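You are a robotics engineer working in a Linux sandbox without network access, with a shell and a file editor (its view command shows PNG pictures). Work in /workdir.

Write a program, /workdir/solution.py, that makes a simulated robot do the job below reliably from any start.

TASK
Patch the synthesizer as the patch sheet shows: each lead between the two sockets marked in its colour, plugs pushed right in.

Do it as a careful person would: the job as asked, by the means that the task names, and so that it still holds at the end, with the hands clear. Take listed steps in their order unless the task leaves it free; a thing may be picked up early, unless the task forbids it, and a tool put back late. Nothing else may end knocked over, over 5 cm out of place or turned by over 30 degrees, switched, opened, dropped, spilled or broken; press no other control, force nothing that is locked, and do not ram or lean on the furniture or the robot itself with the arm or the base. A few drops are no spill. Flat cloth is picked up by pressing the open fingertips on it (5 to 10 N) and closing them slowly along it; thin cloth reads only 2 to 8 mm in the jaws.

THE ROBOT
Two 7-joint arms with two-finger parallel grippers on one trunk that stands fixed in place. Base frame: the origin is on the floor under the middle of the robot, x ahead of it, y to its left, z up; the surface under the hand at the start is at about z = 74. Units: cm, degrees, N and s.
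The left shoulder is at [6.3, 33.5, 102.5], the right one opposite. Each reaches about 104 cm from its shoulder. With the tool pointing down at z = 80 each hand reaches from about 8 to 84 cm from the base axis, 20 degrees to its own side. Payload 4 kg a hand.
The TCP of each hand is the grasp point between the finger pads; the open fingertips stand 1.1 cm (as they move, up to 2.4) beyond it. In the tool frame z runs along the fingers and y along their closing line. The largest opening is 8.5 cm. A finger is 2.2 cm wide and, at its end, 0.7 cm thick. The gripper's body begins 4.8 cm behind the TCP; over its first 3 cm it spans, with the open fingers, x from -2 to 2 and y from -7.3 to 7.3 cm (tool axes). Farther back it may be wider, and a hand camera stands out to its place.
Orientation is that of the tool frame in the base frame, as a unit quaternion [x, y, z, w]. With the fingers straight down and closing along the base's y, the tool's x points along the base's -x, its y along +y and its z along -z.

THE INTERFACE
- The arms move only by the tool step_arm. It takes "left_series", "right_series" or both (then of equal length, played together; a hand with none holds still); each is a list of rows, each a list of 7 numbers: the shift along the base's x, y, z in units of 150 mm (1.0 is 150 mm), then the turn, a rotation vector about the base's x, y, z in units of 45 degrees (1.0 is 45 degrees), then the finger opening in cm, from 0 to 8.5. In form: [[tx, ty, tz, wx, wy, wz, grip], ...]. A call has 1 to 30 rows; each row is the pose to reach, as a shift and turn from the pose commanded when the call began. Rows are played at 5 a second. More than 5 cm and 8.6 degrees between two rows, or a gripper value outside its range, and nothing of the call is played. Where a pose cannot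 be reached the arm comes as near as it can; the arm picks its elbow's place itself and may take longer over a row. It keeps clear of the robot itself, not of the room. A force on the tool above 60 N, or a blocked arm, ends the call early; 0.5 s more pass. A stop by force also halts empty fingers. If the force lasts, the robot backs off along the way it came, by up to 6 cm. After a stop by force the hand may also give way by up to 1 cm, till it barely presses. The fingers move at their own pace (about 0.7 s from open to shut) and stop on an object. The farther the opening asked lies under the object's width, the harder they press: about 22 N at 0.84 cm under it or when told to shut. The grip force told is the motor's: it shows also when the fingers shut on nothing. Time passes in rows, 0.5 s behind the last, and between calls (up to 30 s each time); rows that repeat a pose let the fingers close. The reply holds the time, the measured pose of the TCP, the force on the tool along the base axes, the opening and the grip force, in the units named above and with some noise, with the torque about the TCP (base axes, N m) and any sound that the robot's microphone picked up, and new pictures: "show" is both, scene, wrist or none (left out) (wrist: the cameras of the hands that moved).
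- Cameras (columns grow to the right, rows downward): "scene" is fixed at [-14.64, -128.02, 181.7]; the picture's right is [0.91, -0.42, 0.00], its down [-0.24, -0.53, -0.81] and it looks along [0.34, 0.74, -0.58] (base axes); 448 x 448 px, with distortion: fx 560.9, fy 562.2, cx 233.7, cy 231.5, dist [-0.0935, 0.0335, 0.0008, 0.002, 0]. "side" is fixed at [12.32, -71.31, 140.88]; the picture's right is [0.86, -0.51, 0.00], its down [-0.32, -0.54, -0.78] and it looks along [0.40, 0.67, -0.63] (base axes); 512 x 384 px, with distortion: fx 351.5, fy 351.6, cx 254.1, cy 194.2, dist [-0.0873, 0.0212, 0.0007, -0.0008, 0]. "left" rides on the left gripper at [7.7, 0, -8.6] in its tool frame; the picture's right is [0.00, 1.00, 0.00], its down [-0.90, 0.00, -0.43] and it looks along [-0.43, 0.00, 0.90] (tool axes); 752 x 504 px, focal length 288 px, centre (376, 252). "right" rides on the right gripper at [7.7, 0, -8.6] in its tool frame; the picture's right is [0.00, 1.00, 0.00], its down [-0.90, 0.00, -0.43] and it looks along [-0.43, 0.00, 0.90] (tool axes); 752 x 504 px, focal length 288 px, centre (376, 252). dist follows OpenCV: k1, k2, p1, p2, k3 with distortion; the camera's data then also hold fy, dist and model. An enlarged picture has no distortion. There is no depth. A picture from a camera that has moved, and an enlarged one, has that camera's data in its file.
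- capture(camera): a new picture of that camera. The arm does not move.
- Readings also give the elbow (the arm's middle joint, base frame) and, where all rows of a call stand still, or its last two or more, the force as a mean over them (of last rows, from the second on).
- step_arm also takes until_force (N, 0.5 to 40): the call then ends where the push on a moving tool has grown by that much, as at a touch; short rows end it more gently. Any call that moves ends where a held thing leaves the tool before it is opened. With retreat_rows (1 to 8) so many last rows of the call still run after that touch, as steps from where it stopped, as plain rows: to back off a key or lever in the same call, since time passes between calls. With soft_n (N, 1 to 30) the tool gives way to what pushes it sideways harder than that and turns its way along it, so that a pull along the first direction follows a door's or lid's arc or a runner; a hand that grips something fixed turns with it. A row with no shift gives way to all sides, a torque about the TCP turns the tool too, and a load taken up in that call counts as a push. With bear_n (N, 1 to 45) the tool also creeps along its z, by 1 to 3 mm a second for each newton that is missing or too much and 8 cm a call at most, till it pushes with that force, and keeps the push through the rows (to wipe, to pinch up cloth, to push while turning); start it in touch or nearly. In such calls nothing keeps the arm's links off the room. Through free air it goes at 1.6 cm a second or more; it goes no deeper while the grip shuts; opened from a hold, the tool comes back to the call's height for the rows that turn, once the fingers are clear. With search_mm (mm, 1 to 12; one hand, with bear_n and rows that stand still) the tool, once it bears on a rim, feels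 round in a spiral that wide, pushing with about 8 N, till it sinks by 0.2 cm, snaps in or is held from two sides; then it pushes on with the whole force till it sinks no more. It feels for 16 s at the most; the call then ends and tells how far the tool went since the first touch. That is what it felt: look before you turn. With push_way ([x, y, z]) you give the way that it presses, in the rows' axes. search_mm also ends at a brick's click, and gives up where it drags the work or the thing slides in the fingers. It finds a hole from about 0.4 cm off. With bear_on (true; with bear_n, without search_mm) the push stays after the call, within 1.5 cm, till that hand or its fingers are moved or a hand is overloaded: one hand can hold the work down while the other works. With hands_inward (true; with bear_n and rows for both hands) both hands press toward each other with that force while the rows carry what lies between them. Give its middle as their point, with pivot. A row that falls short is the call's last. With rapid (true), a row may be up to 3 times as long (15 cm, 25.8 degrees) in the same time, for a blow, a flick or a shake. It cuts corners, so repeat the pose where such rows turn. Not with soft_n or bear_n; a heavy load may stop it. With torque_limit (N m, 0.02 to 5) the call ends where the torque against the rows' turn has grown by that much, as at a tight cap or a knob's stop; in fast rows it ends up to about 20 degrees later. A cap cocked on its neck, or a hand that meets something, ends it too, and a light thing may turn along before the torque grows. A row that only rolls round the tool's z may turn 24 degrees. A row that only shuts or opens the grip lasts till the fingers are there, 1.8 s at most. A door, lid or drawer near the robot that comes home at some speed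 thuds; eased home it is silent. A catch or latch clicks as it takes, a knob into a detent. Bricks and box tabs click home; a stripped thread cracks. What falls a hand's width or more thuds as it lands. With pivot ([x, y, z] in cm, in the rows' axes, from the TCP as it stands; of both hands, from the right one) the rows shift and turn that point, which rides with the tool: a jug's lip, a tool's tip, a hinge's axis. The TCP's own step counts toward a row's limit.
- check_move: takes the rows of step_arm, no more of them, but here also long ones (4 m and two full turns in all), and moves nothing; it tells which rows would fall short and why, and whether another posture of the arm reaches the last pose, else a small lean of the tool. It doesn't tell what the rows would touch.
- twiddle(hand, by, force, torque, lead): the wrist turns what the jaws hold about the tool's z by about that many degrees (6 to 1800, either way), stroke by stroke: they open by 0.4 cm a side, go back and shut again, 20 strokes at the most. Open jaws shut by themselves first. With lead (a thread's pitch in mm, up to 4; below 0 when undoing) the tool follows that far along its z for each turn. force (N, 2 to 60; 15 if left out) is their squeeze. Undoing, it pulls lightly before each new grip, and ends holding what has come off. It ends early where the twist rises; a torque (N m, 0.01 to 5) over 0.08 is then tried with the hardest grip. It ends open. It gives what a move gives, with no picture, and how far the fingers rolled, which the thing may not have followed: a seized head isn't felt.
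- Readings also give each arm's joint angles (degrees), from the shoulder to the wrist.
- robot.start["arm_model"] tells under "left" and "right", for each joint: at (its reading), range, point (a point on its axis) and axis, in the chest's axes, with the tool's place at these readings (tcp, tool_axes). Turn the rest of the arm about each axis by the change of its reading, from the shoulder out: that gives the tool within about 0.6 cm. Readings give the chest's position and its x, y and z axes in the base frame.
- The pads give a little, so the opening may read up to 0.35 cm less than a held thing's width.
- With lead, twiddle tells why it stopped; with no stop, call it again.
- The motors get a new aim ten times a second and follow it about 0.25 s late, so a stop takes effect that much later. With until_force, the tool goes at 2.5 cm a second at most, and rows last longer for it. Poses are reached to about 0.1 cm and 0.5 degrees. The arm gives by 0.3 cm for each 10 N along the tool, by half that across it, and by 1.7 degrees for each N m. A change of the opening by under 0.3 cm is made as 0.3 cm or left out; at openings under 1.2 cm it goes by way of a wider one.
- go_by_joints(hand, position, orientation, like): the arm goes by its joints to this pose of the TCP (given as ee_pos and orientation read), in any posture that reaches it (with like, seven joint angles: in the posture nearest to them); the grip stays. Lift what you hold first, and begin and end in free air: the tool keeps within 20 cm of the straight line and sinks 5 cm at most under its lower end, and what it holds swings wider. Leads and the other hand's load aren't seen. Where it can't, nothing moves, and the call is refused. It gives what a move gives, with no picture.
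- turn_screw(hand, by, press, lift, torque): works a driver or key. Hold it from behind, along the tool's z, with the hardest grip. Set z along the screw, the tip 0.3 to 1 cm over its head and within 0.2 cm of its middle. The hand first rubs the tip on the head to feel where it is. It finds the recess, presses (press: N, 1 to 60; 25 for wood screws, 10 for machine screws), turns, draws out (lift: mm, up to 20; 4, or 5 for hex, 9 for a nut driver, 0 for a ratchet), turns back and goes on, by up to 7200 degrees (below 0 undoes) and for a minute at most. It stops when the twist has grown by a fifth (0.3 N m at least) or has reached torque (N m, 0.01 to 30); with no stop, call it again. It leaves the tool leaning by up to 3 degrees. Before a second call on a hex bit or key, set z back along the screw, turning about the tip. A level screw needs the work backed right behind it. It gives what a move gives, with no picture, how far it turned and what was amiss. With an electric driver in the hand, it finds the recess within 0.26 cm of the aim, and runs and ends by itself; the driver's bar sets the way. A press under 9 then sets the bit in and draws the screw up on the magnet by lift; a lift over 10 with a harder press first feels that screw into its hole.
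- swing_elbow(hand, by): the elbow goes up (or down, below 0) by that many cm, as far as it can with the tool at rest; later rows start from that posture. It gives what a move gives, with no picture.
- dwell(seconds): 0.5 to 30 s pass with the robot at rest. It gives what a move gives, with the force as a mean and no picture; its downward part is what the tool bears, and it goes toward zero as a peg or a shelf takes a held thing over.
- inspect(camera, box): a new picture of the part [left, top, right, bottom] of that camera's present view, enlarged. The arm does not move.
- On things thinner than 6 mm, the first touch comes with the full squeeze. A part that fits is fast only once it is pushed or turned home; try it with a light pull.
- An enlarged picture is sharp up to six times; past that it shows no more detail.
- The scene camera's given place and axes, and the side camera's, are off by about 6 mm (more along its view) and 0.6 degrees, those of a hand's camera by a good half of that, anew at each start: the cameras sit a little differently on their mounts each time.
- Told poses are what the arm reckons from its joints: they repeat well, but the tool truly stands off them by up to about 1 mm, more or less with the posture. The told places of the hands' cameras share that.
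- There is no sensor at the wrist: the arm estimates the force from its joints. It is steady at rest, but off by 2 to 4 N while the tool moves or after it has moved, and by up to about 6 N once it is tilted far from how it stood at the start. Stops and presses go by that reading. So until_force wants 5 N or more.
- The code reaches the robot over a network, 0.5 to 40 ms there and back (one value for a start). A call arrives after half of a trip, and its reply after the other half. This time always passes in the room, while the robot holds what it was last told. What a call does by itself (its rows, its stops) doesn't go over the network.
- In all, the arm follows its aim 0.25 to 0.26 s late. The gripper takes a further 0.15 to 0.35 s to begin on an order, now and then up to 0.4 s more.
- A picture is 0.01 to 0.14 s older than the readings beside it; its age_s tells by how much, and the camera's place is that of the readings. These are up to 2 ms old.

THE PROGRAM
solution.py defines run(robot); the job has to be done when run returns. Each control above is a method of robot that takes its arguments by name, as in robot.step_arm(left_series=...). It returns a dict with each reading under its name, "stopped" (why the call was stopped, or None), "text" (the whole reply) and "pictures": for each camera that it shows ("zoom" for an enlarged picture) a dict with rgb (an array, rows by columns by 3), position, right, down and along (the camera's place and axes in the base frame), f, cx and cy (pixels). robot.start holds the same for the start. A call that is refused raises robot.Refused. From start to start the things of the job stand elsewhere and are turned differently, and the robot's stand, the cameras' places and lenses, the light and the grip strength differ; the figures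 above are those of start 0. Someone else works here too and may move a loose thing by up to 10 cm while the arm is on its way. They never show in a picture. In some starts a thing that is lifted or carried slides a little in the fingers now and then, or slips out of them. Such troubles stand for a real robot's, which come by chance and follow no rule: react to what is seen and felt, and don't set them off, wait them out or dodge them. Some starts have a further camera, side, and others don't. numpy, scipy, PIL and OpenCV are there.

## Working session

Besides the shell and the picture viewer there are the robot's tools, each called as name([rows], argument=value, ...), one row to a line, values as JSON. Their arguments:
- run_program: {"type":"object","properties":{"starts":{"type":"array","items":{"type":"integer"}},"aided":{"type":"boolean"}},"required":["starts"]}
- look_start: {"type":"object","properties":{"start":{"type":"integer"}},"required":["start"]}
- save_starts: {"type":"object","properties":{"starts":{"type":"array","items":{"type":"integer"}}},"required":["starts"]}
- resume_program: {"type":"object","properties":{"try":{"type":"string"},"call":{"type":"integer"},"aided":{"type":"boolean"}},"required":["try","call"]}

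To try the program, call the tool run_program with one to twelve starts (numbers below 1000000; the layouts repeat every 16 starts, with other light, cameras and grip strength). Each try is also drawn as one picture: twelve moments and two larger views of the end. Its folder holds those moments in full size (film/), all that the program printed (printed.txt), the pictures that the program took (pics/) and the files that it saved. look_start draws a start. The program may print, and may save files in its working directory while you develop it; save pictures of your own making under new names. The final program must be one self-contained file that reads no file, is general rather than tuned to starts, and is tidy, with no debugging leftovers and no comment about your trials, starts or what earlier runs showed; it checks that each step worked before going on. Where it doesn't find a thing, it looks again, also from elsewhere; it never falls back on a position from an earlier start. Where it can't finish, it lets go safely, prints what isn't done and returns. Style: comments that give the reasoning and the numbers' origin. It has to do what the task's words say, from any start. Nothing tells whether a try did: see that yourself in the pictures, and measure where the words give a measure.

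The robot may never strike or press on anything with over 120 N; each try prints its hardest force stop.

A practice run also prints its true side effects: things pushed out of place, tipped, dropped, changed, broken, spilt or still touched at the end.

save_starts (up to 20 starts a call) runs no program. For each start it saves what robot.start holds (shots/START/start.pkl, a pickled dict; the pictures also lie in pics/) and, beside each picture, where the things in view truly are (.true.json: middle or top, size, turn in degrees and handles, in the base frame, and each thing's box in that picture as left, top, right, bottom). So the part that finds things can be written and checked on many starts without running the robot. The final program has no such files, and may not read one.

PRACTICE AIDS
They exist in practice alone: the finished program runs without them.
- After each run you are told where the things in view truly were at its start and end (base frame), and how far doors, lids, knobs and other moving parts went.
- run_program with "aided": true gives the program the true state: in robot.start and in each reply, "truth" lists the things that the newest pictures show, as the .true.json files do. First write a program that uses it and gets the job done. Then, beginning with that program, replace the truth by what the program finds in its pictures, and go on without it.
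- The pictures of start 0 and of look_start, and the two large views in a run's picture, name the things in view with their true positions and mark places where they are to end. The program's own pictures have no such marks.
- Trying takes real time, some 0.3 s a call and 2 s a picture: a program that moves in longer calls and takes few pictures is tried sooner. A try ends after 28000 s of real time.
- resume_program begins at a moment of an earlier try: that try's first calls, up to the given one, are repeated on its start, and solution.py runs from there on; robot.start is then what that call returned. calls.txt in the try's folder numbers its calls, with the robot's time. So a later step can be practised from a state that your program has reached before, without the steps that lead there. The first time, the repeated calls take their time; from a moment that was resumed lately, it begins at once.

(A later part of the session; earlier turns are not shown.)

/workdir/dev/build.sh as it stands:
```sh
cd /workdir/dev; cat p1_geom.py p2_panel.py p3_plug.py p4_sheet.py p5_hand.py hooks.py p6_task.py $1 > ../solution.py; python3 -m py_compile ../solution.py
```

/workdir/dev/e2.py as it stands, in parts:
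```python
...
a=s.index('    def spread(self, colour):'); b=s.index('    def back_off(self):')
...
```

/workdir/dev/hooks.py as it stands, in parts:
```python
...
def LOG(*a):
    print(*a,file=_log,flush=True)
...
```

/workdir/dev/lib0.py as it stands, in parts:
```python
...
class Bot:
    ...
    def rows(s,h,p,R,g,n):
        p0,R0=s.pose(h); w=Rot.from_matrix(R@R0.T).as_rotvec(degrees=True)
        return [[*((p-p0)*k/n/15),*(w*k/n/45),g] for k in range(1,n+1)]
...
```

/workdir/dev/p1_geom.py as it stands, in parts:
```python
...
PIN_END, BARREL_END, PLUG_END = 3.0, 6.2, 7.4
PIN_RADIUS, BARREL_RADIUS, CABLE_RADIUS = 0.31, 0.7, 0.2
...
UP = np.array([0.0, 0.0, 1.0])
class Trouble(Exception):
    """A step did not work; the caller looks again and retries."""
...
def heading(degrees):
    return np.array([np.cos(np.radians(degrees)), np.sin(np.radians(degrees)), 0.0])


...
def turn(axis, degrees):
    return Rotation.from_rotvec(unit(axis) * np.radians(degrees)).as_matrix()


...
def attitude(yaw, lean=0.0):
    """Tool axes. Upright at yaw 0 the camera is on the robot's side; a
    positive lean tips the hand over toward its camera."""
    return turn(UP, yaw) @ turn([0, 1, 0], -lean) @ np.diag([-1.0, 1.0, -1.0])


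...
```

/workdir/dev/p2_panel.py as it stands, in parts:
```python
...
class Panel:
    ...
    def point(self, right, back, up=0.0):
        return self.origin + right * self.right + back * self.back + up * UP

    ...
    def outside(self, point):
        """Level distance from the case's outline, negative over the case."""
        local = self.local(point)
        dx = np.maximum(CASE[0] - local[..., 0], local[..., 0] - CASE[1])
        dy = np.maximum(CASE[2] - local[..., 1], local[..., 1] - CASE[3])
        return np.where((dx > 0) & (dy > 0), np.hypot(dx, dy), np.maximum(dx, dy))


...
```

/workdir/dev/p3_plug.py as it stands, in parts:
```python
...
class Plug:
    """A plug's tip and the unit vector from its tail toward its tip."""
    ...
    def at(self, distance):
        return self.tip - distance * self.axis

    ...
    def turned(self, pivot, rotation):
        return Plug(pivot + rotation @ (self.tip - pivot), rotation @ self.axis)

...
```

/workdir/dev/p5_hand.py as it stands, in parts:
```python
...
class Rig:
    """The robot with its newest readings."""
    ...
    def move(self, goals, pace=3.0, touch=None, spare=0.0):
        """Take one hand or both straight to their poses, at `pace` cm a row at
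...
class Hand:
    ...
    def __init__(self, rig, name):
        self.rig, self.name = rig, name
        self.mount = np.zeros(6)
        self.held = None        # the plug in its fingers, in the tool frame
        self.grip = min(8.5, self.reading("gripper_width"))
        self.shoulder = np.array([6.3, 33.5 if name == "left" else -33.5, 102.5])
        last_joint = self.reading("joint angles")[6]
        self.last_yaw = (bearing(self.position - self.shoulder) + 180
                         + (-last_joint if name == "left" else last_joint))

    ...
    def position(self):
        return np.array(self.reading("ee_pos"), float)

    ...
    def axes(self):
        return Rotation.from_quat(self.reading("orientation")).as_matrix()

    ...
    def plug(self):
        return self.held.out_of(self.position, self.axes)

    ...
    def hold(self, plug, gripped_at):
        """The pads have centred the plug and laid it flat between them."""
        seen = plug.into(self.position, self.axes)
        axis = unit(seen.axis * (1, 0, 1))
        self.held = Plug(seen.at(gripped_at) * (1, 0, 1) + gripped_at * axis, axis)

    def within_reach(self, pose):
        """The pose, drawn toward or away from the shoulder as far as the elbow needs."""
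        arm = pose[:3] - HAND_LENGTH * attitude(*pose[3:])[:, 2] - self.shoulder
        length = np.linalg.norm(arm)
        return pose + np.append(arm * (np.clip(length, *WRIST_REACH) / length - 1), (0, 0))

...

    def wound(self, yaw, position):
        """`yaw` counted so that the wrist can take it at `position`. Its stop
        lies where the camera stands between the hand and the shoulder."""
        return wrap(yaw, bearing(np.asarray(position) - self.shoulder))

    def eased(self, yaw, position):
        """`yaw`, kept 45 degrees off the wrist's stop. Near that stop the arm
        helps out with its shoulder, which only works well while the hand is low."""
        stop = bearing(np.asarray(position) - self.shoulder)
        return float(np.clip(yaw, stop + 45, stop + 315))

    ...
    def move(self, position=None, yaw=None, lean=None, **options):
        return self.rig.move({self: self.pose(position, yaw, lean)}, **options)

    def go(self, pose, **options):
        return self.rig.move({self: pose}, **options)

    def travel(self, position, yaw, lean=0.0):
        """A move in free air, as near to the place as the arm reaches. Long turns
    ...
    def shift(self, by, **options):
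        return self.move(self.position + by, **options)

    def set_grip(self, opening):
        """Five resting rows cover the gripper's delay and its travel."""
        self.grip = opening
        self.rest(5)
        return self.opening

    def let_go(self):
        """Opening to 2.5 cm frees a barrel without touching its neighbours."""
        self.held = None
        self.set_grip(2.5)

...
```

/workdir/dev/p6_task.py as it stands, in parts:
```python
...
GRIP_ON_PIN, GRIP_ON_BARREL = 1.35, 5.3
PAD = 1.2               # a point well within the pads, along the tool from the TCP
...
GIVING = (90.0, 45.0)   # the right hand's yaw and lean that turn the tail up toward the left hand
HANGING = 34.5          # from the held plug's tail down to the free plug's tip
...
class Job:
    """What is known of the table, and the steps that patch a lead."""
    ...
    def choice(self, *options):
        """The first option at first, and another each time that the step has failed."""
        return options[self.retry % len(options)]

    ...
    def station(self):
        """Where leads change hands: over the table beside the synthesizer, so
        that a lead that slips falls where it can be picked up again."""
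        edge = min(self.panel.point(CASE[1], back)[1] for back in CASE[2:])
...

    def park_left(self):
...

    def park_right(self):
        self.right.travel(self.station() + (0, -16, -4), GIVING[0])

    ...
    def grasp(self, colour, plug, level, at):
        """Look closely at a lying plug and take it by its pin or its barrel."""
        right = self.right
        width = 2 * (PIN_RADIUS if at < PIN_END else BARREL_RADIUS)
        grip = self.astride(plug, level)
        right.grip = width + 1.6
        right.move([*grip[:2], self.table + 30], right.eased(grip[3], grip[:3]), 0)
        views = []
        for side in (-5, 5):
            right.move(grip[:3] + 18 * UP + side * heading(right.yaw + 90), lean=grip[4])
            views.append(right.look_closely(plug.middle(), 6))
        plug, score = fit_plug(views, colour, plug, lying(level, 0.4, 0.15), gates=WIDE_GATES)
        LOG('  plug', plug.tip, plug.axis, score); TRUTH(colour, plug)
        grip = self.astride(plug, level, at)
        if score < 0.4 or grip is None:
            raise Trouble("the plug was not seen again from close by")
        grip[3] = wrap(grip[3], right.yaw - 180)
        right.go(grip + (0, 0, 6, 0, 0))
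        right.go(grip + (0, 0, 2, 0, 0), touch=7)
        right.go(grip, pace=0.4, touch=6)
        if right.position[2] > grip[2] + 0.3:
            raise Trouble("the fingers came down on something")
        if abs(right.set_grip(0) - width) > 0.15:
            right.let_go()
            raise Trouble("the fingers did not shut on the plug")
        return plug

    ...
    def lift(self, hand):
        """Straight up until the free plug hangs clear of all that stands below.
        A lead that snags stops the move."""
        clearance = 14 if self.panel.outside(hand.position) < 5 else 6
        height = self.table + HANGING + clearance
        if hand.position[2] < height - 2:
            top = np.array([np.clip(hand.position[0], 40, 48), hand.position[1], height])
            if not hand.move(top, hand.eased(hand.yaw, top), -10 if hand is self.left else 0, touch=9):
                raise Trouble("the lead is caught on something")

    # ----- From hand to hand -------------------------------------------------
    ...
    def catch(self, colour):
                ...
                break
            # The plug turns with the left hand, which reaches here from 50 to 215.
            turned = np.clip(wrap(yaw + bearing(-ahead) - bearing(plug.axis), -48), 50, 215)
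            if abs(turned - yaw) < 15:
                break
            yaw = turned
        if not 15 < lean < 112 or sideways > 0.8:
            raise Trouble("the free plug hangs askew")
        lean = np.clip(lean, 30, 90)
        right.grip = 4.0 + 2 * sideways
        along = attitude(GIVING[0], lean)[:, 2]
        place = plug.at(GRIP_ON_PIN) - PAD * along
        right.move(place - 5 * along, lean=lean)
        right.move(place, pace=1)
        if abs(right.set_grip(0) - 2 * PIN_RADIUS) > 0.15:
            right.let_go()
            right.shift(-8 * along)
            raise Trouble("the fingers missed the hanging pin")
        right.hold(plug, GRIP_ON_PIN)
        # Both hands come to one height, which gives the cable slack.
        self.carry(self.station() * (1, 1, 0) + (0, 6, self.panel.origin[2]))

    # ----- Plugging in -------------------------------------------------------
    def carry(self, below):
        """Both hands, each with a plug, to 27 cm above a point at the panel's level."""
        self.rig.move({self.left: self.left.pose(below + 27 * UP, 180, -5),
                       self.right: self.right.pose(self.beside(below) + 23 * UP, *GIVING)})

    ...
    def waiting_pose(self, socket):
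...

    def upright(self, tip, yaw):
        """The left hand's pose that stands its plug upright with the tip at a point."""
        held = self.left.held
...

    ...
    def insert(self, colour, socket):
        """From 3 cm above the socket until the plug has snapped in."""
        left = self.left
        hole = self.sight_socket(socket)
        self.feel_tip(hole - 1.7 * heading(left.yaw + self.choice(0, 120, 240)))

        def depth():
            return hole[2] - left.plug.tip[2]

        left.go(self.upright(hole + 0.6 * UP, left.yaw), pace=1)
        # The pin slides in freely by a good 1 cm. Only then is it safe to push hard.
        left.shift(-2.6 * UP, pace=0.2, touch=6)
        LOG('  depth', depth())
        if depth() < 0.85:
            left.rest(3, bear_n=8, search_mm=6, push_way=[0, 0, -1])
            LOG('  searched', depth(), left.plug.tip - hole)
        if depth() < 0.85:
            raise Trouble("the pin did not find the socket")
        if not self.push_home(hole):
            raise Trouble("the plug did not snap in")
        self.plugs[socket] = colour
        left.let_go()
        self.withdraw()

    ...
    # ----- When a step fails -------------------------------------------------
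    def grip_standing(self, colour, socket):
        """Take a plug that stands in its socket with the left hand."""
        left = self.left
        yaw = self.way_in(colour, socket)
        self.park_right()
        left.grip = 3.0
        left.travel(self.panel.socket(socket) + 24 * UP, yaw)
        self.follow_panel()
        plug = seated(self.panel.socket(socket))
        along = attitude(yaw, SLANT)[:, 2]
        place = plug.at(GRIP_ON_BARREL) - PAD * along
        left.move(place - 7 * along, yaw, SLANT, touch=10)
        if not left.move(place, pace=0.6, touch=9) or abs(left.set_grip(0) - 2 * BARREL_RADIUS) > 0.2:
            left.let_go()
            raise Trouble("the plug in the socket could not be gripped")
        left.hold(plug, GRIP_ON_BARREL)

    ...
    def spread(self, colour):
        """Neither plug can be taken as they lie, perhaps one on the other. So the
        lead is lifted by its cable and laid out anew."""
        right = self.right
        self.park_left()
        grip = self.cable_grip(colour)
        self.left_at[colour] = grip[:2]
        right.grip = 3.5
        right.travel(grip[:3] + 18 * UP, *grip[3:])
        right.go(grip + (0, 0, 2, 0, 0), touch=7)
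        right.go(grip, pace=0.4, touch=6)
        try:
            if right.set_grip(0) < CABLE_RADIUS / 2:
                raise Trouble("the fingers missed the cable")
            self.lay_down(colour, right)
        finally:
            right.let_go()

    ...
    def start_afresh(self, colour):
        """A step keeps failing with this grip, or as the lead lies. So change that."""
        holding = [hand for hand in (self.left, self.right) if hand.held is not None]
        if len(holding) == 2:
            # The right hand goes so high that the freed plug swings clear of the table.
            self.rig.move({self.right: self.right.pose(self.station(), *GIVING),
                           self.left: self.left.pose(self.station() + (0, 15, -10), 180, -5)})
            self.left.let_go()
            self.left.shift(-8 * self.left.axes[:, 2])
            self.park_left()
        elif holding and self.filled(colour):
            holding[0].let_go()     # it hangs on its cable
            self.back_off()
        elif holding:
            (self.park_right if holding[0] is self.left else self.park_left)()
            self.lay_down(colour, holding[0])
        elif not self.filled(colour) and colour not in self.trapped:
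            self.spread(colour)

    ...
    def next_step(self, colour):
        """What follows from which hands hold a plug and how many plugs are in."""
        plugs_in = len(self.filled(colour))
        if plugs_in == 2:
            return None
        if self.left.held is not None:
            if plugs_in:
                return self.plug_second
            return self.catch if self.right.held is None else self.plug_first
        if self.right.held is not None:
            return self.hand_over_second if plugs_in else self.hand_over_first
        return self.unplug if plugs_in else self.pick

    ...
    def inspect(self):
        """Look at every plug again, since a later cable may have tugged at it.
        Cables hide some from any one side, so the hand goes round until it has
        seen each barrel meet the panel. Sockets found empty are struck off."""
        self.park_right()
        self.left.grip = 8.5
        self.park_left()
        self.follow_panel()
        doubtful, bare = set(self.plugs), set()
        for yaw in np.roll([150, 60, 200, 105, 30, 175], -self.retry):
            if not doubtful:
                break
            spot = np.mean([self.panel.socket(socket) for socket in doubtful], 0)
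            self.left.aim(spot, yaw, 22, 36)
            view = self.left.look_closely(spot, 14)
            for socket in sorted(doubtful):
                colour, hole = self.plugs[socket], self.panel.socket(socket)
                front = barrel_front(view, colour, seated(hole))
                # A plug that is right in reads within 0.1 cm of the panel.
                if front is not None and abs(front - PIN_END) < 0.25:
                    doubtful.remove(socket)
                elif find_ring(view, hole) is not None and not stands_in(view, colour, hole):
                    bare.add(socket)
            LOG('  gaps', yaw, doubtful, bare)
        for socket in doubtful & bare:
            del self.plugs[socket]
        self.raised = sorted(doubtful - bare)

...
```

```bash
cd /workdir/dev; mkdir -p bak049; cp p?_*.py bak049/; cat > e5.py <<'EOF'
def sub(f,a,b):
    s=open(f).read(); assert s.count(a)==1,(f,a,s.count(a)); open(f,'w').write(s.replace(a,b))
f='p5_hand.py'
sub(f,'''        self.held = None        # the plug in its fingers, in the tool frame
''','''        self.held = None        # the plug in its fingers, in the tool frame
        self.strained = False   # whether a push may have turned that plug
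''')
sub(f,'''        self.held = Plug(seen.at(gripped_at) * (1, 0, 1) + gripped_at * axis, axis)
''','''        self.held = Plug(seen.at(gripped_at) * (1, 0, 1) + gripped_at * axis, axis)
        self.strained = False
''')
sub(f,'''    def wound(self, yaw, position):''','''    def leaning(self, position, yaw, lean):
        """The pose at a place, with as much more or less lean as the elbow needs."""
        poses = [self.pose(position, yaw, lean + more) for more in (0, 15, -15, 30, -30, 45, -45)]
        return next(filter(self.reaches, poses), self.within_reach(poses[0]))

    def wound(self, yaw, position):''')

f='p6_task.py'
sub(f,'''    def park_right(self):''','''    def make_room(self, point):
        """The left hand keeps 22 cm to the left of where the right one is to work."""
        if self.left.position[1] < point[1] + 22:
            self.left.travel(np.array([40, point[1] + 27, self.table + 41]), 110)

    def park_right(self):''')
sub(f,'''        right.grip = width + 1.6
        right.move([*grip[:2], self.table + 30], right.eased(grip[3], grip[:3]), 0)
        views = []
        for side in (-5, 5):
            right.move(grip[:3] + 18 * UP + side * heading(right.yaw + 90), lean=grip[4])
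''','''        self.make_room(grip)
        right.grip = width + 1.6
        yaw = right.eased(grip[3], grip[:3])
        right.go(right.within_reach(right.pose([*grip[:2], level + 30], yaw, 0)), spare=2)
        views = []
        for side in (-5, 5):
            place = grip[:3] + 18 * UP + side * heading(yaw + 90)
            right.go(right.within_reach(right.pose(place, yaw, grip[4])), spare=2)
''')
sub(f,'''        A lead that snags stops the move."""
        clearance = 14 if self.panel.outside(hand.position) < 5 else 6
        height = self.table + HANGING + clearance
        if hand.position[2] < height - 2:
            top = np.array([np.clip(hand.position[0], 40, 48), hand.position[1], height])
            if not hand.move(top, hand.eased(hand.yaw, top), -10 if hand is self.left else 0, touch=9):
                raise Trouble("the lead is caught on something")
''','''        A lead that snags stops the move and is given slack again, so that the
        pulls do not add up. Later tries pull harder, then to other sides."""
        start = hand.position
        height = self.table + HANGING + (14 if self.panel.outside(start) < 5 else 6)
        if start[2] > height - 2:
            return
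        x, y, pull = self.choice((0, 0, 9), (0, 0, 18), (-12, -8, 14), (10, 0, 14), (-6, 12, 14))
        top = np.array([np.clip(start[0], 40, 48) + x, start[1] + y, height])
        pose = hand.leaning(top, hand.eased(hand.yaw, top), -10 if hand is self.left else 0)
        if not hand.go(pose, touch=pull, spare=2):
            way = start - hand.position
            hand.shift(way * min(1, 10 / max(np.linalg.norm(way), 1)))
            raise Trouble("the lead is caught on something")
''')
sub(f,'''        lean = np.clip(lean, 30, 90)
        right.grip = 4.0 + 2 * sideways
        along = attitude(GIVING[0], lean)[:, 2]
        place = plug.at(GRIP_ON_PIN) - PAD * along
        right.move(place - 5 * along, lean=lean)
        right.move(place, pace=1)
        if abs(right.set_grip(0) - 2 * PIN_RADIUS) > 0.15:
            right.let_go()
            right.shift(-8 * along)
            raise Trouble("the fingers missed the hanging pin")
        right.hold(plug, GRIP_ON_PIN)
        # Both hands come to one height, which gives the cable slack.
        self.carry(self.station() * (1, 1, 0) + (0, 6, self.panel.origin[2]))
''','''        right.grip = 4.0 + 2 * sideways
        self.take_pin(plug, np.clip(lean, 30, 90), PAD)
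        # Both hands come to one height, which gives the cable slack.
        self.carry(self.station() * (1, 1, 0) + (0, 6, self.panel.origin[2]))

    def take_pin(self, plug, lean, pad):
        """Shut the right fingers on a pin in free air, `pad` cm beyond the TCP."""
        right = self.right
        along = attitude(GIVING[0], lean)[:, 2]
        place = plug.at(GRIP_ON_PIN) - pad * along
        right.move(place - 5 * along, GIVING[0], lean)
        right.move(place, pace=1)
        if abs(right.set_grip(0) - 2 * PIN_RADIUS) > 0.15:
            right.let_go()
            right.shift(-8 * along)
            raise Trouble("the fingers missed the pin")
        right.hold(plug, GRIP_ON_PIN)
''')
sub(f,'''        LOG('  depth', depth())
''','''        LOG('  depth', depth())
        left.strained = True
''')
sub(f,'''    def grip_standing(self, colour, socket):''','''    def release_first(self, colour):
        """Leave the lead to the right hand, to be handed over anew. That hand
        goes so high that the freed plug swings clear of the table."""
        left, right = self.left, self.right
        self.rig.move({right: right.pose(self.station(), *GIVING),
                       left: left.pose(self.station() + (0, 15, -10), 180, -5)})
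        left.let_go()
        left.shift(-8 * left.axes[:, 2])
        self.park_left()

    def give_back(self, colour):
        """The second hand-over in reverse, so that the plug can be sighted and gripped
        anew. The middle of the pads leaves room for a plug that has turned by 25 degrees."""
        left, right = self.left, self.right
        pin = self.waiting_pose(self.patch[colour][0])[:3] + self.choice(0, 2, 4) * UP
        lean = self.upright(pin, 0)[4] + GIVING[1] - 90
        place = pin - attitude(GIVING[0], lean) @ left.held.at(GRIP_ON_PIN)
        if not left.move(place, GIVING[0], lean, touch=9):
            raise Trouble("the way back to the right hand is blocked")
        right.grip = 4.0
        self.take_pin(left.plug.turned(left.position, turn(left.axes[:, 1], self.choice(0, 20, -20))),
                      GIVING[1], 0.5)
        left.let_go()
        left.shift(-8 * left.axes[:, 2])

    def grip_standing(self, colour, socket):''')
sub(f,'''            # The right hand goes so high that the freed plug swings clear of the table.
            self.rig.move({self.right: self.right.pose(self.station(), *GIVING),
                           self.left: self.left.pose(self.station() + (0, 15, -10), 180, -5)})
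            self.left.let_go()
            self.left.shift(-8 * self.left.axes[:, 2])
            self.park_left()
''','''            self.release_first(colour)
''')
sub(f,'''            if plugs_in:
                return self.plug_second
            return self.catch if self.right.held is None else self.plug_first
''','''            if plugs_in:
                return self.give_back if self.left.strained else self.plug_second
            if self.right.held is None:
                return self.catch
            return self.release_first if self.left.strained else self.plug_first
''')
sub(f,'''        self.left_at[colour] = grip[:2]
        right.grip = 3.5
''','''        self.left_at[colour] = grip[:2]
        self.make_room(grip)
        right.grip = 3.5
''')
sub(f,'''                # A plug that is right in reads within 0.1 cm of the panel.
                if front is not None and abs(front - PIN_END) < 0.25:
''','''                # A plug that is right in reads within 0.1 cm of the panel, and
                # its colour's sheen on the panel can only make it look lower.
                if front is not None and -0.25 < front - PIN_END < 0.15:
''')
EOF
python3 e5.py && sh build.sh && echo ok
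```

```text
ok
```

```bash
cd /workdir/dev; cat > e6.py <<'EOF'
def sub(f,a,b):
    s=open(f).read(); assert s.count(a)==1,(f,a,s.count(a)); open(f,'w').write(s.replace(a,b))
f='p6_task.py'
sub(f,'''            hand.shift(way * min(1, 10 / max(np.linalg.norm(way), 1)))
''','''            hand.shift(way * 10 / max(np.linalg.norm(way), 14))
''')
sub(f,'''                # A plug that is right in reads within 0.1 cm of the panel, and
                # its colour's sheen on the panel can only make it look lower.
''','''                # From a clear side, a plug that is right in reads 0.1 cm high at most.
''')
EOF
python3 e6.py
cat > xfault.py <<'EOF'


_play=Rig.play; _done=set(); _st={}
_sight=Job.sight_socket; _att=Job.attempt
def _attempt(self,step,*a):
    if a and a[0] in self.patch: _st['k']=(list(self.patch).index(a[0]),step.__name__); _st['n']=0
    else: _st['k']=None
    return _att(self,step,*a)
Job.attempt=_attempt
def _off(self,socket):
    h=_sight(self,socket); k=_st['k']
    if k in ((0,'plug_second'),(2,'plug_second'),(3,'plug_first'),(4,'plug_second')) and k not in _done:
        _done.add(k); LOG('TROUBLE test OFFSET')
        return h+1.0*heading(self.left.yaw+(0,0,180,90,0)[k[0]]+int(h[0]*1000)%90-45)
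    return h
Job.sight_socket=_off
def _faulty(self,rows,**options):
    k=_st.get('k')
    for hand,own in rows.items():
        own=np.array(own,float)
        if hand.name=='left' and k in((1,'plug_first'),(3,'plug_second')) and k not in _done and hand.held is not None and len(own)>3 and np.linalg.norm(own[-1,:3])*15>5:
            _done.add(k); j=len(own)*3//4
            LOG('TROUBLE test DROP',hand.name)
            _play(self,{h:np.array(r,float)[:j] for h,r in rows.items()},**options)
            _play(self,{hand:[[0,0,0,0,0,0,3.5]]*6}); r=dict(_play(self,{hand:[[0,0,0,0,0,0,0]]*6}))
            r['stopped']='the held thing left the tool'
            return r
    return _play(self,rows,**options)
Rig.play=_faulty
EOF
sh build.sh xfault.py && echo ok
```

```text
ok
```

run_program(starts=[26,8,19,20,21,22])

```text
start 26: the program ran to its end; ended at 3116 s after 1386 calls; force stops 0; side effects: none; picture: runs/050_start26/film.png
truly, at the start (base frame, cm): red patch lead middle [44.4, -18.1, 74.3]; red plug middle [33.3, -20.5, 74.7], turned -90.0 degrees; red plug middle [33.3, -16.5, 74.7], turned 91.0 degrees; yellow patch lead middle [43.7, -0.2, 74.3]; yellow plug middle [32.6, -2.0, 74.7], turned -90.0 degrees; yellow plug middle [32.6, 2.0, 74.7], turned 90.0 degrees; green patch lead middle [45.8, 6.2, 74.4]; green plug middle [34.5, 5.4, 74.7], turned -98.0 degrees; green plug middle [35.0, 9.3, 74.7], turned 82.0 degrees; blue patch lead middle [49.2, -24.0, 74.4]; blue plug middle [38.9, -28.6, 74.7], turned -75.0 degrees; blue plug middle [37.9, -24.7, 74.7], turned 105.0 degrees; purple patch lead middle [43.7, -6.9, 74.3]; purple plug middle [32.6, -8.8, 74.7], turned -90.0 degrees; purple plug middle [32.6, -4.8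, 74.7], turned 90.0 degrees; synthesizer amp knob middle [49.4, 19.9, 80.0], turned to 135.0 degrees (shut 0.0, open 270.0)
truly, at the end (base frame, cm): red patch lead middle [35.2, 34.1, 84.4]; red plug middle [34.0, 45.1, 79.9], turned -178.0 degrees; red plug middle [41.2, 24.5, 80.0], turned 8.0 degrees; yellow patch lead middle [39.9, 40.9, 84.1]; yellow plug middle [40.2, 35.1, 79.9], turned 8.0 degrees; yellow plug middle [34.5, 39.9, 79.9], turned -175.0 degrees; green patch lead middle [40.3, 32.4, 82.4]; green plug middle [40.7, 29.8, 79.9], turned 80.0 degrees; green plug middle [35.0, 34.6, 79.9], turned -115.0 degrees; blue patch lead middle [37.6, 1.4, 75.0]; blue plug middle [31.3, 0.6, 74.7], turned -14.0 degrees; blue plug middle [46.9, -1.1, 74.7], turned 98.0 degrees; purple patch lead middle [31.5, 22.2, 83.1]; purple plug middle [36.0, 24.0, 79.9], turned -178.0 degrees; purple plug middle [36.5, 18.8, 79.9], turned -16.0 degrees; synthesizer envelope knob middle [46.7, 25.0, 80.0], turned to 135.0 degrees (shut 0.0, open 270.0)
truly, parts that move: synthesizer amp knob turns from 0 (shut) to 270 (open) degrees: 135 at the start, 135 to 135 on the way, 135 at the end; synthesizer envelope knob turns from 0 (shut) to 270 (open) degrees: 135 at the start, 135 to 135 on the way, 135 at the end; synthesizer filter knob turns from 0 (shut) to 270 (open) degrees: 135 at the start, 135 to 135.1 on the way, 135 at the end; synthesizer tone knob turns from 0 (shut) to 270 (open) degrees: 135 at the start, 135 to 135 on the way, 135 at the end; synthesizer clock knob turns from 0 (shut) to 270 (open) degrees: 135 at the start, 135 to 135 on the way, 135 at the end; synthesizer wobble knob turns from 0 (shut) to 270 (open) degrees: 135 at the start,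 135 to 135 on the way, 135 at the end
Not done: the blue lead is not patched.

start 8: the program ran to its end; ended at 2306 s after 1002 calls; force stops 0; side effects: none; picture: runs/050_start8/film.png
truly, at the start (base frame, cm): red patch lead middle [54.0, -32.2, 74.3]; red plug middle [43.0, -29.8, 74.7], turned -117.0 degrees; red plug middle [44.5, -26.1, 74.7], turned 68.0 degrees; yellow patch lead middle [43.7, -10.0, 74.3]; yellow plug middle [32.6, -12.0, 74.7], turned -90.0 degrees; yellow plug middle [32.6, -8.0, 74.7], turned 90.0 degrees; green patch lead middle [40.5, 4.2, 74.3]; green plug middle [31.8, -3.1, 74.7], turned -58.0 degrees; green plug middle [29.8, 0.2, 74.7], turned 122.0 degrees; blue patch lead middle [40.4, -32.3, 74.3]; blue plug middle [31.2, -38.8, 74.7], turned -65.0 degrees; blue plug middle [29.5, -35.2, 74.7], turned 116.0 degrees; purple patch lead middle [44.4, -17.8, 74.3]; purple plug middle [33.3, -19.3, 74.7], turned -93.0 degrees; purple plug middle [33.4, -15.4, 74.7], turned 88.0 degrees; synthesizer amp knob middle [48.5, 12.9, 80.1], turned to 135.0 degrees (shut 0.0, open 270.0)
truly, at the end (base frame, cm): red patch lead middle [34.9, 25.4, 86.5]; red plug middle [41.7, 16.4, 79.9], turned -12.0 degrees; red plug middle [31.0, 35.4, 79.9], turned -164.0 degrees; yellow patch lead middle [38.5, 31.9, 86.1]; yellow plug middle [38.9, 26.7, 79.9], turned 32.0 degrees; yellow plug middle [32.4, 30.3, 79.9], turned -157.0 degrees; green patch lead middle [35.9, 27.0, 83.9]; green plug middle [40.3, 21.5, 79.9], turned -7.0 degrees; green plug middle [33.9, 25.3, 79.9], turned 155.0 degrees; blue patch lead middle [35.7, 14.8, 85.6]; blue plug middle [35.3, 20.1, 79.9], turned 141.0 degrees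; blue plug middle [43.2, 11.4, 79.9], turned -21.0 degrees; purple patch lead middle [40.7, 13.8, 88.5]; purple plug middle [38.2, 9.9, 79.9], turned -10.0 degrees; purple plug middle [36.7, 15.0, 79.9], turned -171.0 degrees; synthesizer wobble knob middle [42.8, 33.3, 80.0], turned to 135.0 degrees (shut 0.0, open 270.0)
truly, parts that move: synthesizer amp knob turns from 0 (shut) to 270 (open) degrees: 135 at the start, 135 to 135 on the way, 135 at the end; synthesizer filter knob turns from 0 (shut) to 270 (open) degrees: 135 at the start, 135 to 135 on the way, 135 at the end; synthesizer tone knob turns from 0 (shut) to 270 (open) degrees: 135 at the start, 135 to 135 on the way, 135 at the end; synthesizer envelope knob turns from 0 (shut) to 270 (open) degrees: 135 at the start, 135 to 135 on the way, 135 at the end; synthesizer clock knob turns from 0 (shut) to 270 (open) degrees: 135 at the start, 135 to 135 on the way, 135 at the end; synthesizer wobble knob turns from 0 (shut) to 270 (open) degrees: 135 at the start, 135 to 135 on the way, 135 at the end
Done: 5 leads are patched as the sheet shows.

start 19: the program ran to its end; ended at 3326 s after 1438 calls; force stops 0; side effects: none; picture: runs/050_start19/film.png
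truly, at the start (base frame, cm): red patch lead middle [44.4, -26.0, 74.3]; red plug middle [33.7, -29.8, 74.7], turned -84.0 degrees; red plug middle [33.3, -25.9, 74.7], turned 96.0 degrees; yellow patch lead middle [48.7, -5.2, 74.5]; yellow plug middle [37.6, -7.0, 74.7], turned -90.0 degrees; yellow plug middle [37.6, -3.0, 74.7], turned -90.0 degrees; green patch lead middle [58.0, -3.1, 74.3]; green plug middle [46.9, -5.0, 74.7], turned -91.0 degrees; green plug middle [46.9, -1.0, 74.7], turned 90.0 degrees; blue patch lead middle [53.7, -31.4, 74.3]; blue plug middle [42.6, -33.4, 74.7], turned -90.0 degrees; blue plug middle [42.7, -29.7, 74.7], turned 93.0 degrees; purple patch lead middle [48.7, -11.8, 74.3]; purple plug middle [37.6, -13.8, 74.7], turned -90.0 degrees; purple plug middle [37.6, -9.8, 74.7], turned 90.0 degrees; synthesizer amp knob middle [51.7, 17.2, 80.0], turned to 135.0 degrees (shut 0.0, open 270.0)
truly, at the end (base frame, cm): red patch lead middle [40.0, 23.8, 85.7]; red plug middle [48.8, 15.4, 79.9], turned 172.0 degrees; red plug middle [33.9, 31.2, 79.9], turned -19.0 degrees; yellow patch lead middle [41.2, 29.3, 85.8]; yellow plug middle [43.6, 24.6, 79.9], turned 49.0 degrees; yellow plug middle [36.5, 26.6, 79.9], turned -168.0 degrees; green patch lead middle [41.7, 20.3, 82.2]; green plug middle [39.1, 22.0, 79.9], turned 111.0 degrees; green plug middle [46.2, 20.0, 79.9], turned 20.0 degrees; blue patch lead middle [48.2, -4.6, 75.0]; blue plug middle [40.8, -6.3, 74.7], turned -124.0 degrees; blue plug middle [51.2, -12.2, 74.7], turned -110.0 degrees; purple patch lead middle [41.0, 10.8, 83.0]; purple plug middle [44.3, 12.8, 79.9], turned -175.0 degrees; purple plug middle [46.9, 8.2, 79.9], turned -23.0 degrees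; synthesizer amp knob middle [56.3, 13.5, 80.0], turned to 135.0 degrees (shut 0.0, open 270.0)
truly, parts that move: synthesizer amp knob turns from 0 (shut) to 270 (open) degrees: 135 at the start, 135 to 135 on the way, 135 at the end; synthesizer filter knob turns from 0 (shut) to 270 (open) degrees: 135 at the start, 135 to 135 on the way, 135 at the end; synthesizer tone knob turns from 0 (shut) to 270 (open) degrees: 135 at the start, 135 to 135 on the way, 135 at the end; synthesizer envelope knob turns from 0 (shut) to 270 (open) degrees: 135 at the start, 135 to 135 on the way, 135 at the end; synthesizer clock knob turns from 0 (shut) to 270 (open) degrees: 135 at the start, 135 to 135 on the way, 135 at the end; synthesizer wobble knob turns from 0 (shut) to 270 (open) degrees: 135 at the start, 135 to 135 on the way, 135 at the end
Not done: the blue lead is not patched.

start 20: the program ran to its end; ended at 2296 s after 1064 calls; force stops 0; side effects: synth was pushed out of place; picture: runs/050_start20/film.png
truly, at the start (base frame, cm): red patch lead middle [49.3, -28.0, 74.3]; red plug middle [38.4, -31.1, 74.7], turned -85.0 degrees; red plug middle [38.0, -27.1, 74.7], turned 96.0 degrees; yellow patch lead middle [48.7, -9.9, 74.3]; yellow plug middle [37.6, -12.0, 74.7], turned -90.0 degrees; yellow plug middle [37.6, -8.0, 74.7], turned 90.0 degrees; green patch lead middle [48.7, -0.1, 74.3]; green plug middle [37.5, -1.2, 74.7], turned -95.0 degrees; green plug middle [37.8, 2.7, 74.7], turned 86.0 degrees; blue patch lead middle [53.7, -36.4, 74.3]; blue plug middle [42.6, -38.4, 74.7], turned -90.0 degrees; blue plug middle [42.6, -34.4, 74.7], turned 90.0 degrees; purple patch lead middle [48.4, -16.7, 74.3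]; purple plug middle [37.4, -19.0, 74.7], turned -88.0 degrees; purple plug middle [37.2, -15.0, 74.7], turned 92.0 degrees; synthesizer amp knob middle [44.1, 11.0, 80.0], turned to 135.0 degrees (shut 0.0, open 270.0)
truly, at the end (base frame, cm): red patch lead middle [36.7, 10.4, 84.3]; red plug middle [36.4, 21.1, 80.7], turned -151.0 degrees; red plug middle [42.4, 0.2, 80.4], turned -10.0 degrees; yellow patch lead middle [43.4, 16.3, 85.1]; yellow plug middle [42.0, 10.8, 80.4], turned -8.0 degrees; yellow plug middle [36.6, 15.9, 80.7], turned -149.0 degrees; green patch lead middle [40.2, 12.0, 84.5]; green plug middle [42.2, 5.4, 80.4], turned -57.0 degrees; green plug middle [36.8, 10.6, 80.7], turned 87.0 degrees; blue patch lead middle [36.7, -9.6, 77.7]; blue plug middle [33.2, -5.4, 74.7], turned 112.0 degrees; blue plug middle [41.7, -6.7, 80.5], turned 94.0 degrees; purple patch lead middle [51.0, -11.5, 76.7]; purple plug middle [43.8, -4.1, 80.3], turned -112.0 degrees; purple plug middle [44.6, -20.1, 74.7], turned 110.0 degrees; synthesizer envelope knob middle [48.0, 0.4, 80.2], turned to 135.0 degrees (shut 0.0, open 270.0)
truly, parts that move: synthesizer amp knob turns from 0 (shut) to 270 (open) degrees: 135 at the start, 135 to 135 on the way, 135 at the end; synthesizer filter knob turns from 0 (shut) to 270 (open) degrees: 135 at the start, 135 to 135 on the way, 135 at the end; synthesizer tone knob turns from 0 (shut) to 270 (open) degrees: 135 at the start, 135 to 135 on the way, 135 at the end; synthesizer envelope knob turns from 0 (shut) to 270 (open) degrees: 135 at the start, 135 to 135 on the way, 135 at the end; synthesizer clock knob turns from 0 (shut) to 270 (open) degrees: 135 at the start, 135 to 135 on the way, 135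 at the end; synthesizer wobble knob turns from 0 (shut) to 270 (open) degrees: 135 at the start, 135 to 135 on the way, 135 at the end
Not done: the blue lead is not patched.
Not done: the purple lead is not patched.
Not done: a red plug does not look right in.
Not done: a yellow plug does not look right in.
Not done: a green plug does not look right in.
Not done: a yellow plug does not look right in.
Not done: a purple plug does not look right in.

start 21: the program ran to its end; ended at 3000 s after 1250 calls; force stops 0; side effects: none; picture: runs/050_start21/film.png
truly, at the start (base frame, cm): red patch lead middle [47.5, -20.1, 74.3]; red plug middle [36.1, -20.6, 74.7], turned -100.0 degrees; red plug middle [36.9, -16.7, 74.7], turned 80.0 degrees; yellow patch lead middle [43.7, 0.0, 74.3]; yellow plug middle [32.6, -2.0, 74.7], turned -90.0 degrees; yellow plug middle [32.6, 2.0, 74.7], turned 90.0 degrees; green patch lead middle [51.7, 10.4, 74.3]; green plug middle [41.4, 5.8, 74.7], turned -76.0 degrees; green plug middle [40.4, 9.6, 74.7], turned 104.0 degrees; blue patch lead middle [48.7, -26.8, 74.4]; blue plug middle [37.6, -28.4, 74.7], turned -90.0 degrees; blue plug middle [37.6, -24.4, 74.7], turned 90.0 degrees; purple patch lead middle [43.7, -6.8, 74.3]; purple plug middle [32.6, -8.8, 74.7], turned -90.0 degrees; purple plug middle [32.6, -4.8, 74.7], turned 90.0 degrees; synthesizer amp knob middle [47.3, 23.1, 80.0], turned to 135.0 degrees (shut 0.0, open 270.0)
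truly, at the end (base frame, cm): red patch lead middle [34.3, 33.9, 86.8]; red plug middle [40.1, 25.7, 79.9], turned 15.0 degrees; red plug middle [26.8, 42.9, 79.9], turned -168.0 degrees; yellow patch lead middle [33.3, 40.3, 85.4]; yellow plug middle [35.8, 35.4, 79.9], turned 37.0 degrees; yellow plug middle [28.9, 38.1, 79.9], turned -167.0 degrees; green patch lead middle [35.9, 34.1, 82.4]; green plug middle [37.9, 30.5, 79.9], turned -45.0 degrees; green plug middle [31.0, 33.3, 79.9], turned 60.0 degrees; blue patch lead middle [36.3, 23.4, 87.0]; blue plug middle [33.2, 28.4, 79.9], turned -161.0 degrees; blue plug middle [42.2, 20.8, 79.9], turned -141.0 degrees; purple patch lead middle [39.2, 22.9, 88.6]; purple plug middle [37.5, 18.7, 79.9], turned -2.0 degrees; purple plug middle [35.3, 23.6, 79.9], turned -168.0 degrees; synthesizer amp knob middle [47.3, 23.1, 80.0], turned to 135.0 degrees (shut 0.0, open 270.0)
truly, parts that move: synthesizer amp knob turns from 0 (shut) to 270 (open) degrees: 135 at the start, 135 to 135 on the way, 135 at the end; synthesizer filter knob turns from 0 (shut) to 270 (open) degrees: 135 at the start, 135 to 135 on the way, 135 at the end; synthesizer envelope knob turns from 0 (shut) to 270 (open) degrees: 135 at the start, 135 to 135 on the way, 135 at the end; synthesizer clock knob turns from 0 (shut) to 270 (open) degrees: 135 at the start, 135 to 135 on the way, 135 at the end; synthesizer wobble knob turns from 0 (shut) to 270 (open) degrees: 135 at the start, 135 to 135 on the way, 135 at the end; synthesizer tone knob turns from 0 (shut) to 270 (open) degrees: 135 at the start, 135 to 135 on the way, 135 at the end
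Done: 5 leads are patched as the sheet shows.

start 22: the program ran to its end; ended at 3419 s after 1462 calls; force stops 0; side effects: none; picture: runs/050_start22/film.png
truly, at the start (base frame, cm): red patch lead middle [37.5, -26.9, 74.3]; red plug middle [26.9, -30.8, 74.7], turned -80.0 degrees; red plug middle [26.2, -26.9, 74.7], turned 100.0 degrees; yellow patch lead middle [43.7, -10.0, 74.3]; yellow plug middle [32.6, -12.0, 74.7], turned -90.0 degrees; yellow plug middle [32.6, -8.0, 74.7], turned 90.0 degrees; green patch lead middle [49.7, -2.7, 74.3]; green plug middle [38.5, -4.1, 74.7], turned -93.0 degrees; green plug middle [38.7, -0.2, 74.7], turned 88.0 degrees; blue patch lead middle [51.1, -36.4, 74.3]; blue plug middle [39.9, -37.8, 74.7], turned -93.0 degrees; blue plug middle [40.0, -33.9, 74.7], turned 88.0 degrees; purple patch lead middle [44.2, -17.6, 74.3]; purple plug middle [33.0, -19.3, 74.7], turned -92.0 degrees; purple plug middle [33.1, -15.3, 74.7], turned 89.0 degrees; synthesizer amp knob middle [46.9, 7.4, 80.0], turned to 135.0 degrees (shut 0.0, open 270.0)
truly, at the end (base frame, cm): red patch lead middle [44.0, 22.0, 88.1]; red plug middle [45.5, 12.2, 79.9], turned -6.0 degrees; red plug middle [39.1, 33.1, 79.9], turned -161.0 degrees; yellow patch lead middle [45.2, 28.0, 87.1]; yellow plug middle [44.9, 22.8, 79.9], turned 23.0 degrees; yellow plug middle [39.4, 27.8, 79.9], turned -164.0 degrees; green patch lead middle [47.3, -11.7, 76.6]; green plug middle [51.4, -9.3, 74.7], turned 39.0 degrees; green plug middle [41.0, -12.5, 74.8], turned -47.0 degrees; blue patch lead middle [47.4, -12.8, 74.7]; blue plug middle [51.8, -11.8, 74.7], turned 35.0 degrees; blue plug middle [44.6, -15.2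, 74.8], turned -52.0 degrees; purple patch lead middle [35.8, 10.1, 83.0]; purple plug middle [40.2, 11.9, 79.9], turned -176.0 degrees; purple plug middle [40.5, 6.6, 79.9], turned -18.0 degrees; synthesizer tone knob middle [50.5, 23.1, 80.0], turned to 135.0 degrees (shut 0.0, open 270.0)
truly, parts that move: synthesizer amp knob turns from 0 (shut) to 270 (open) degrees: 135 at the start, 135 to 135 on the way, 135 at the end; synthesizer tone knob turns from 0 (shut) to 270 (open) degrees: 135 at the start, 135 to 135 on the way, 135 at the end; synthesizer filter knob turns from 0 (shut) to 270 (open) degrees: 135 at the start, 135 to 135 on the way, 135 at the end; synthesizer envelope knob turns from 0 (shut) to 270 (open) degrees: 135 at the start, 135 to 135 on the way, 135 at the end; synthesizer clock knob turns from 0 (shut) to 270 (open) degrees: 135 at the start, 135 to 135 on the way, 135 at the end; synthesizer wobble knob turns from 0 (shut) to 270 (open) degrees: 135 at the start, 135 to 135 on the way, 135 at the end
Not done: the green lead is not patched.
Not done: the blue lead is not patched.
```

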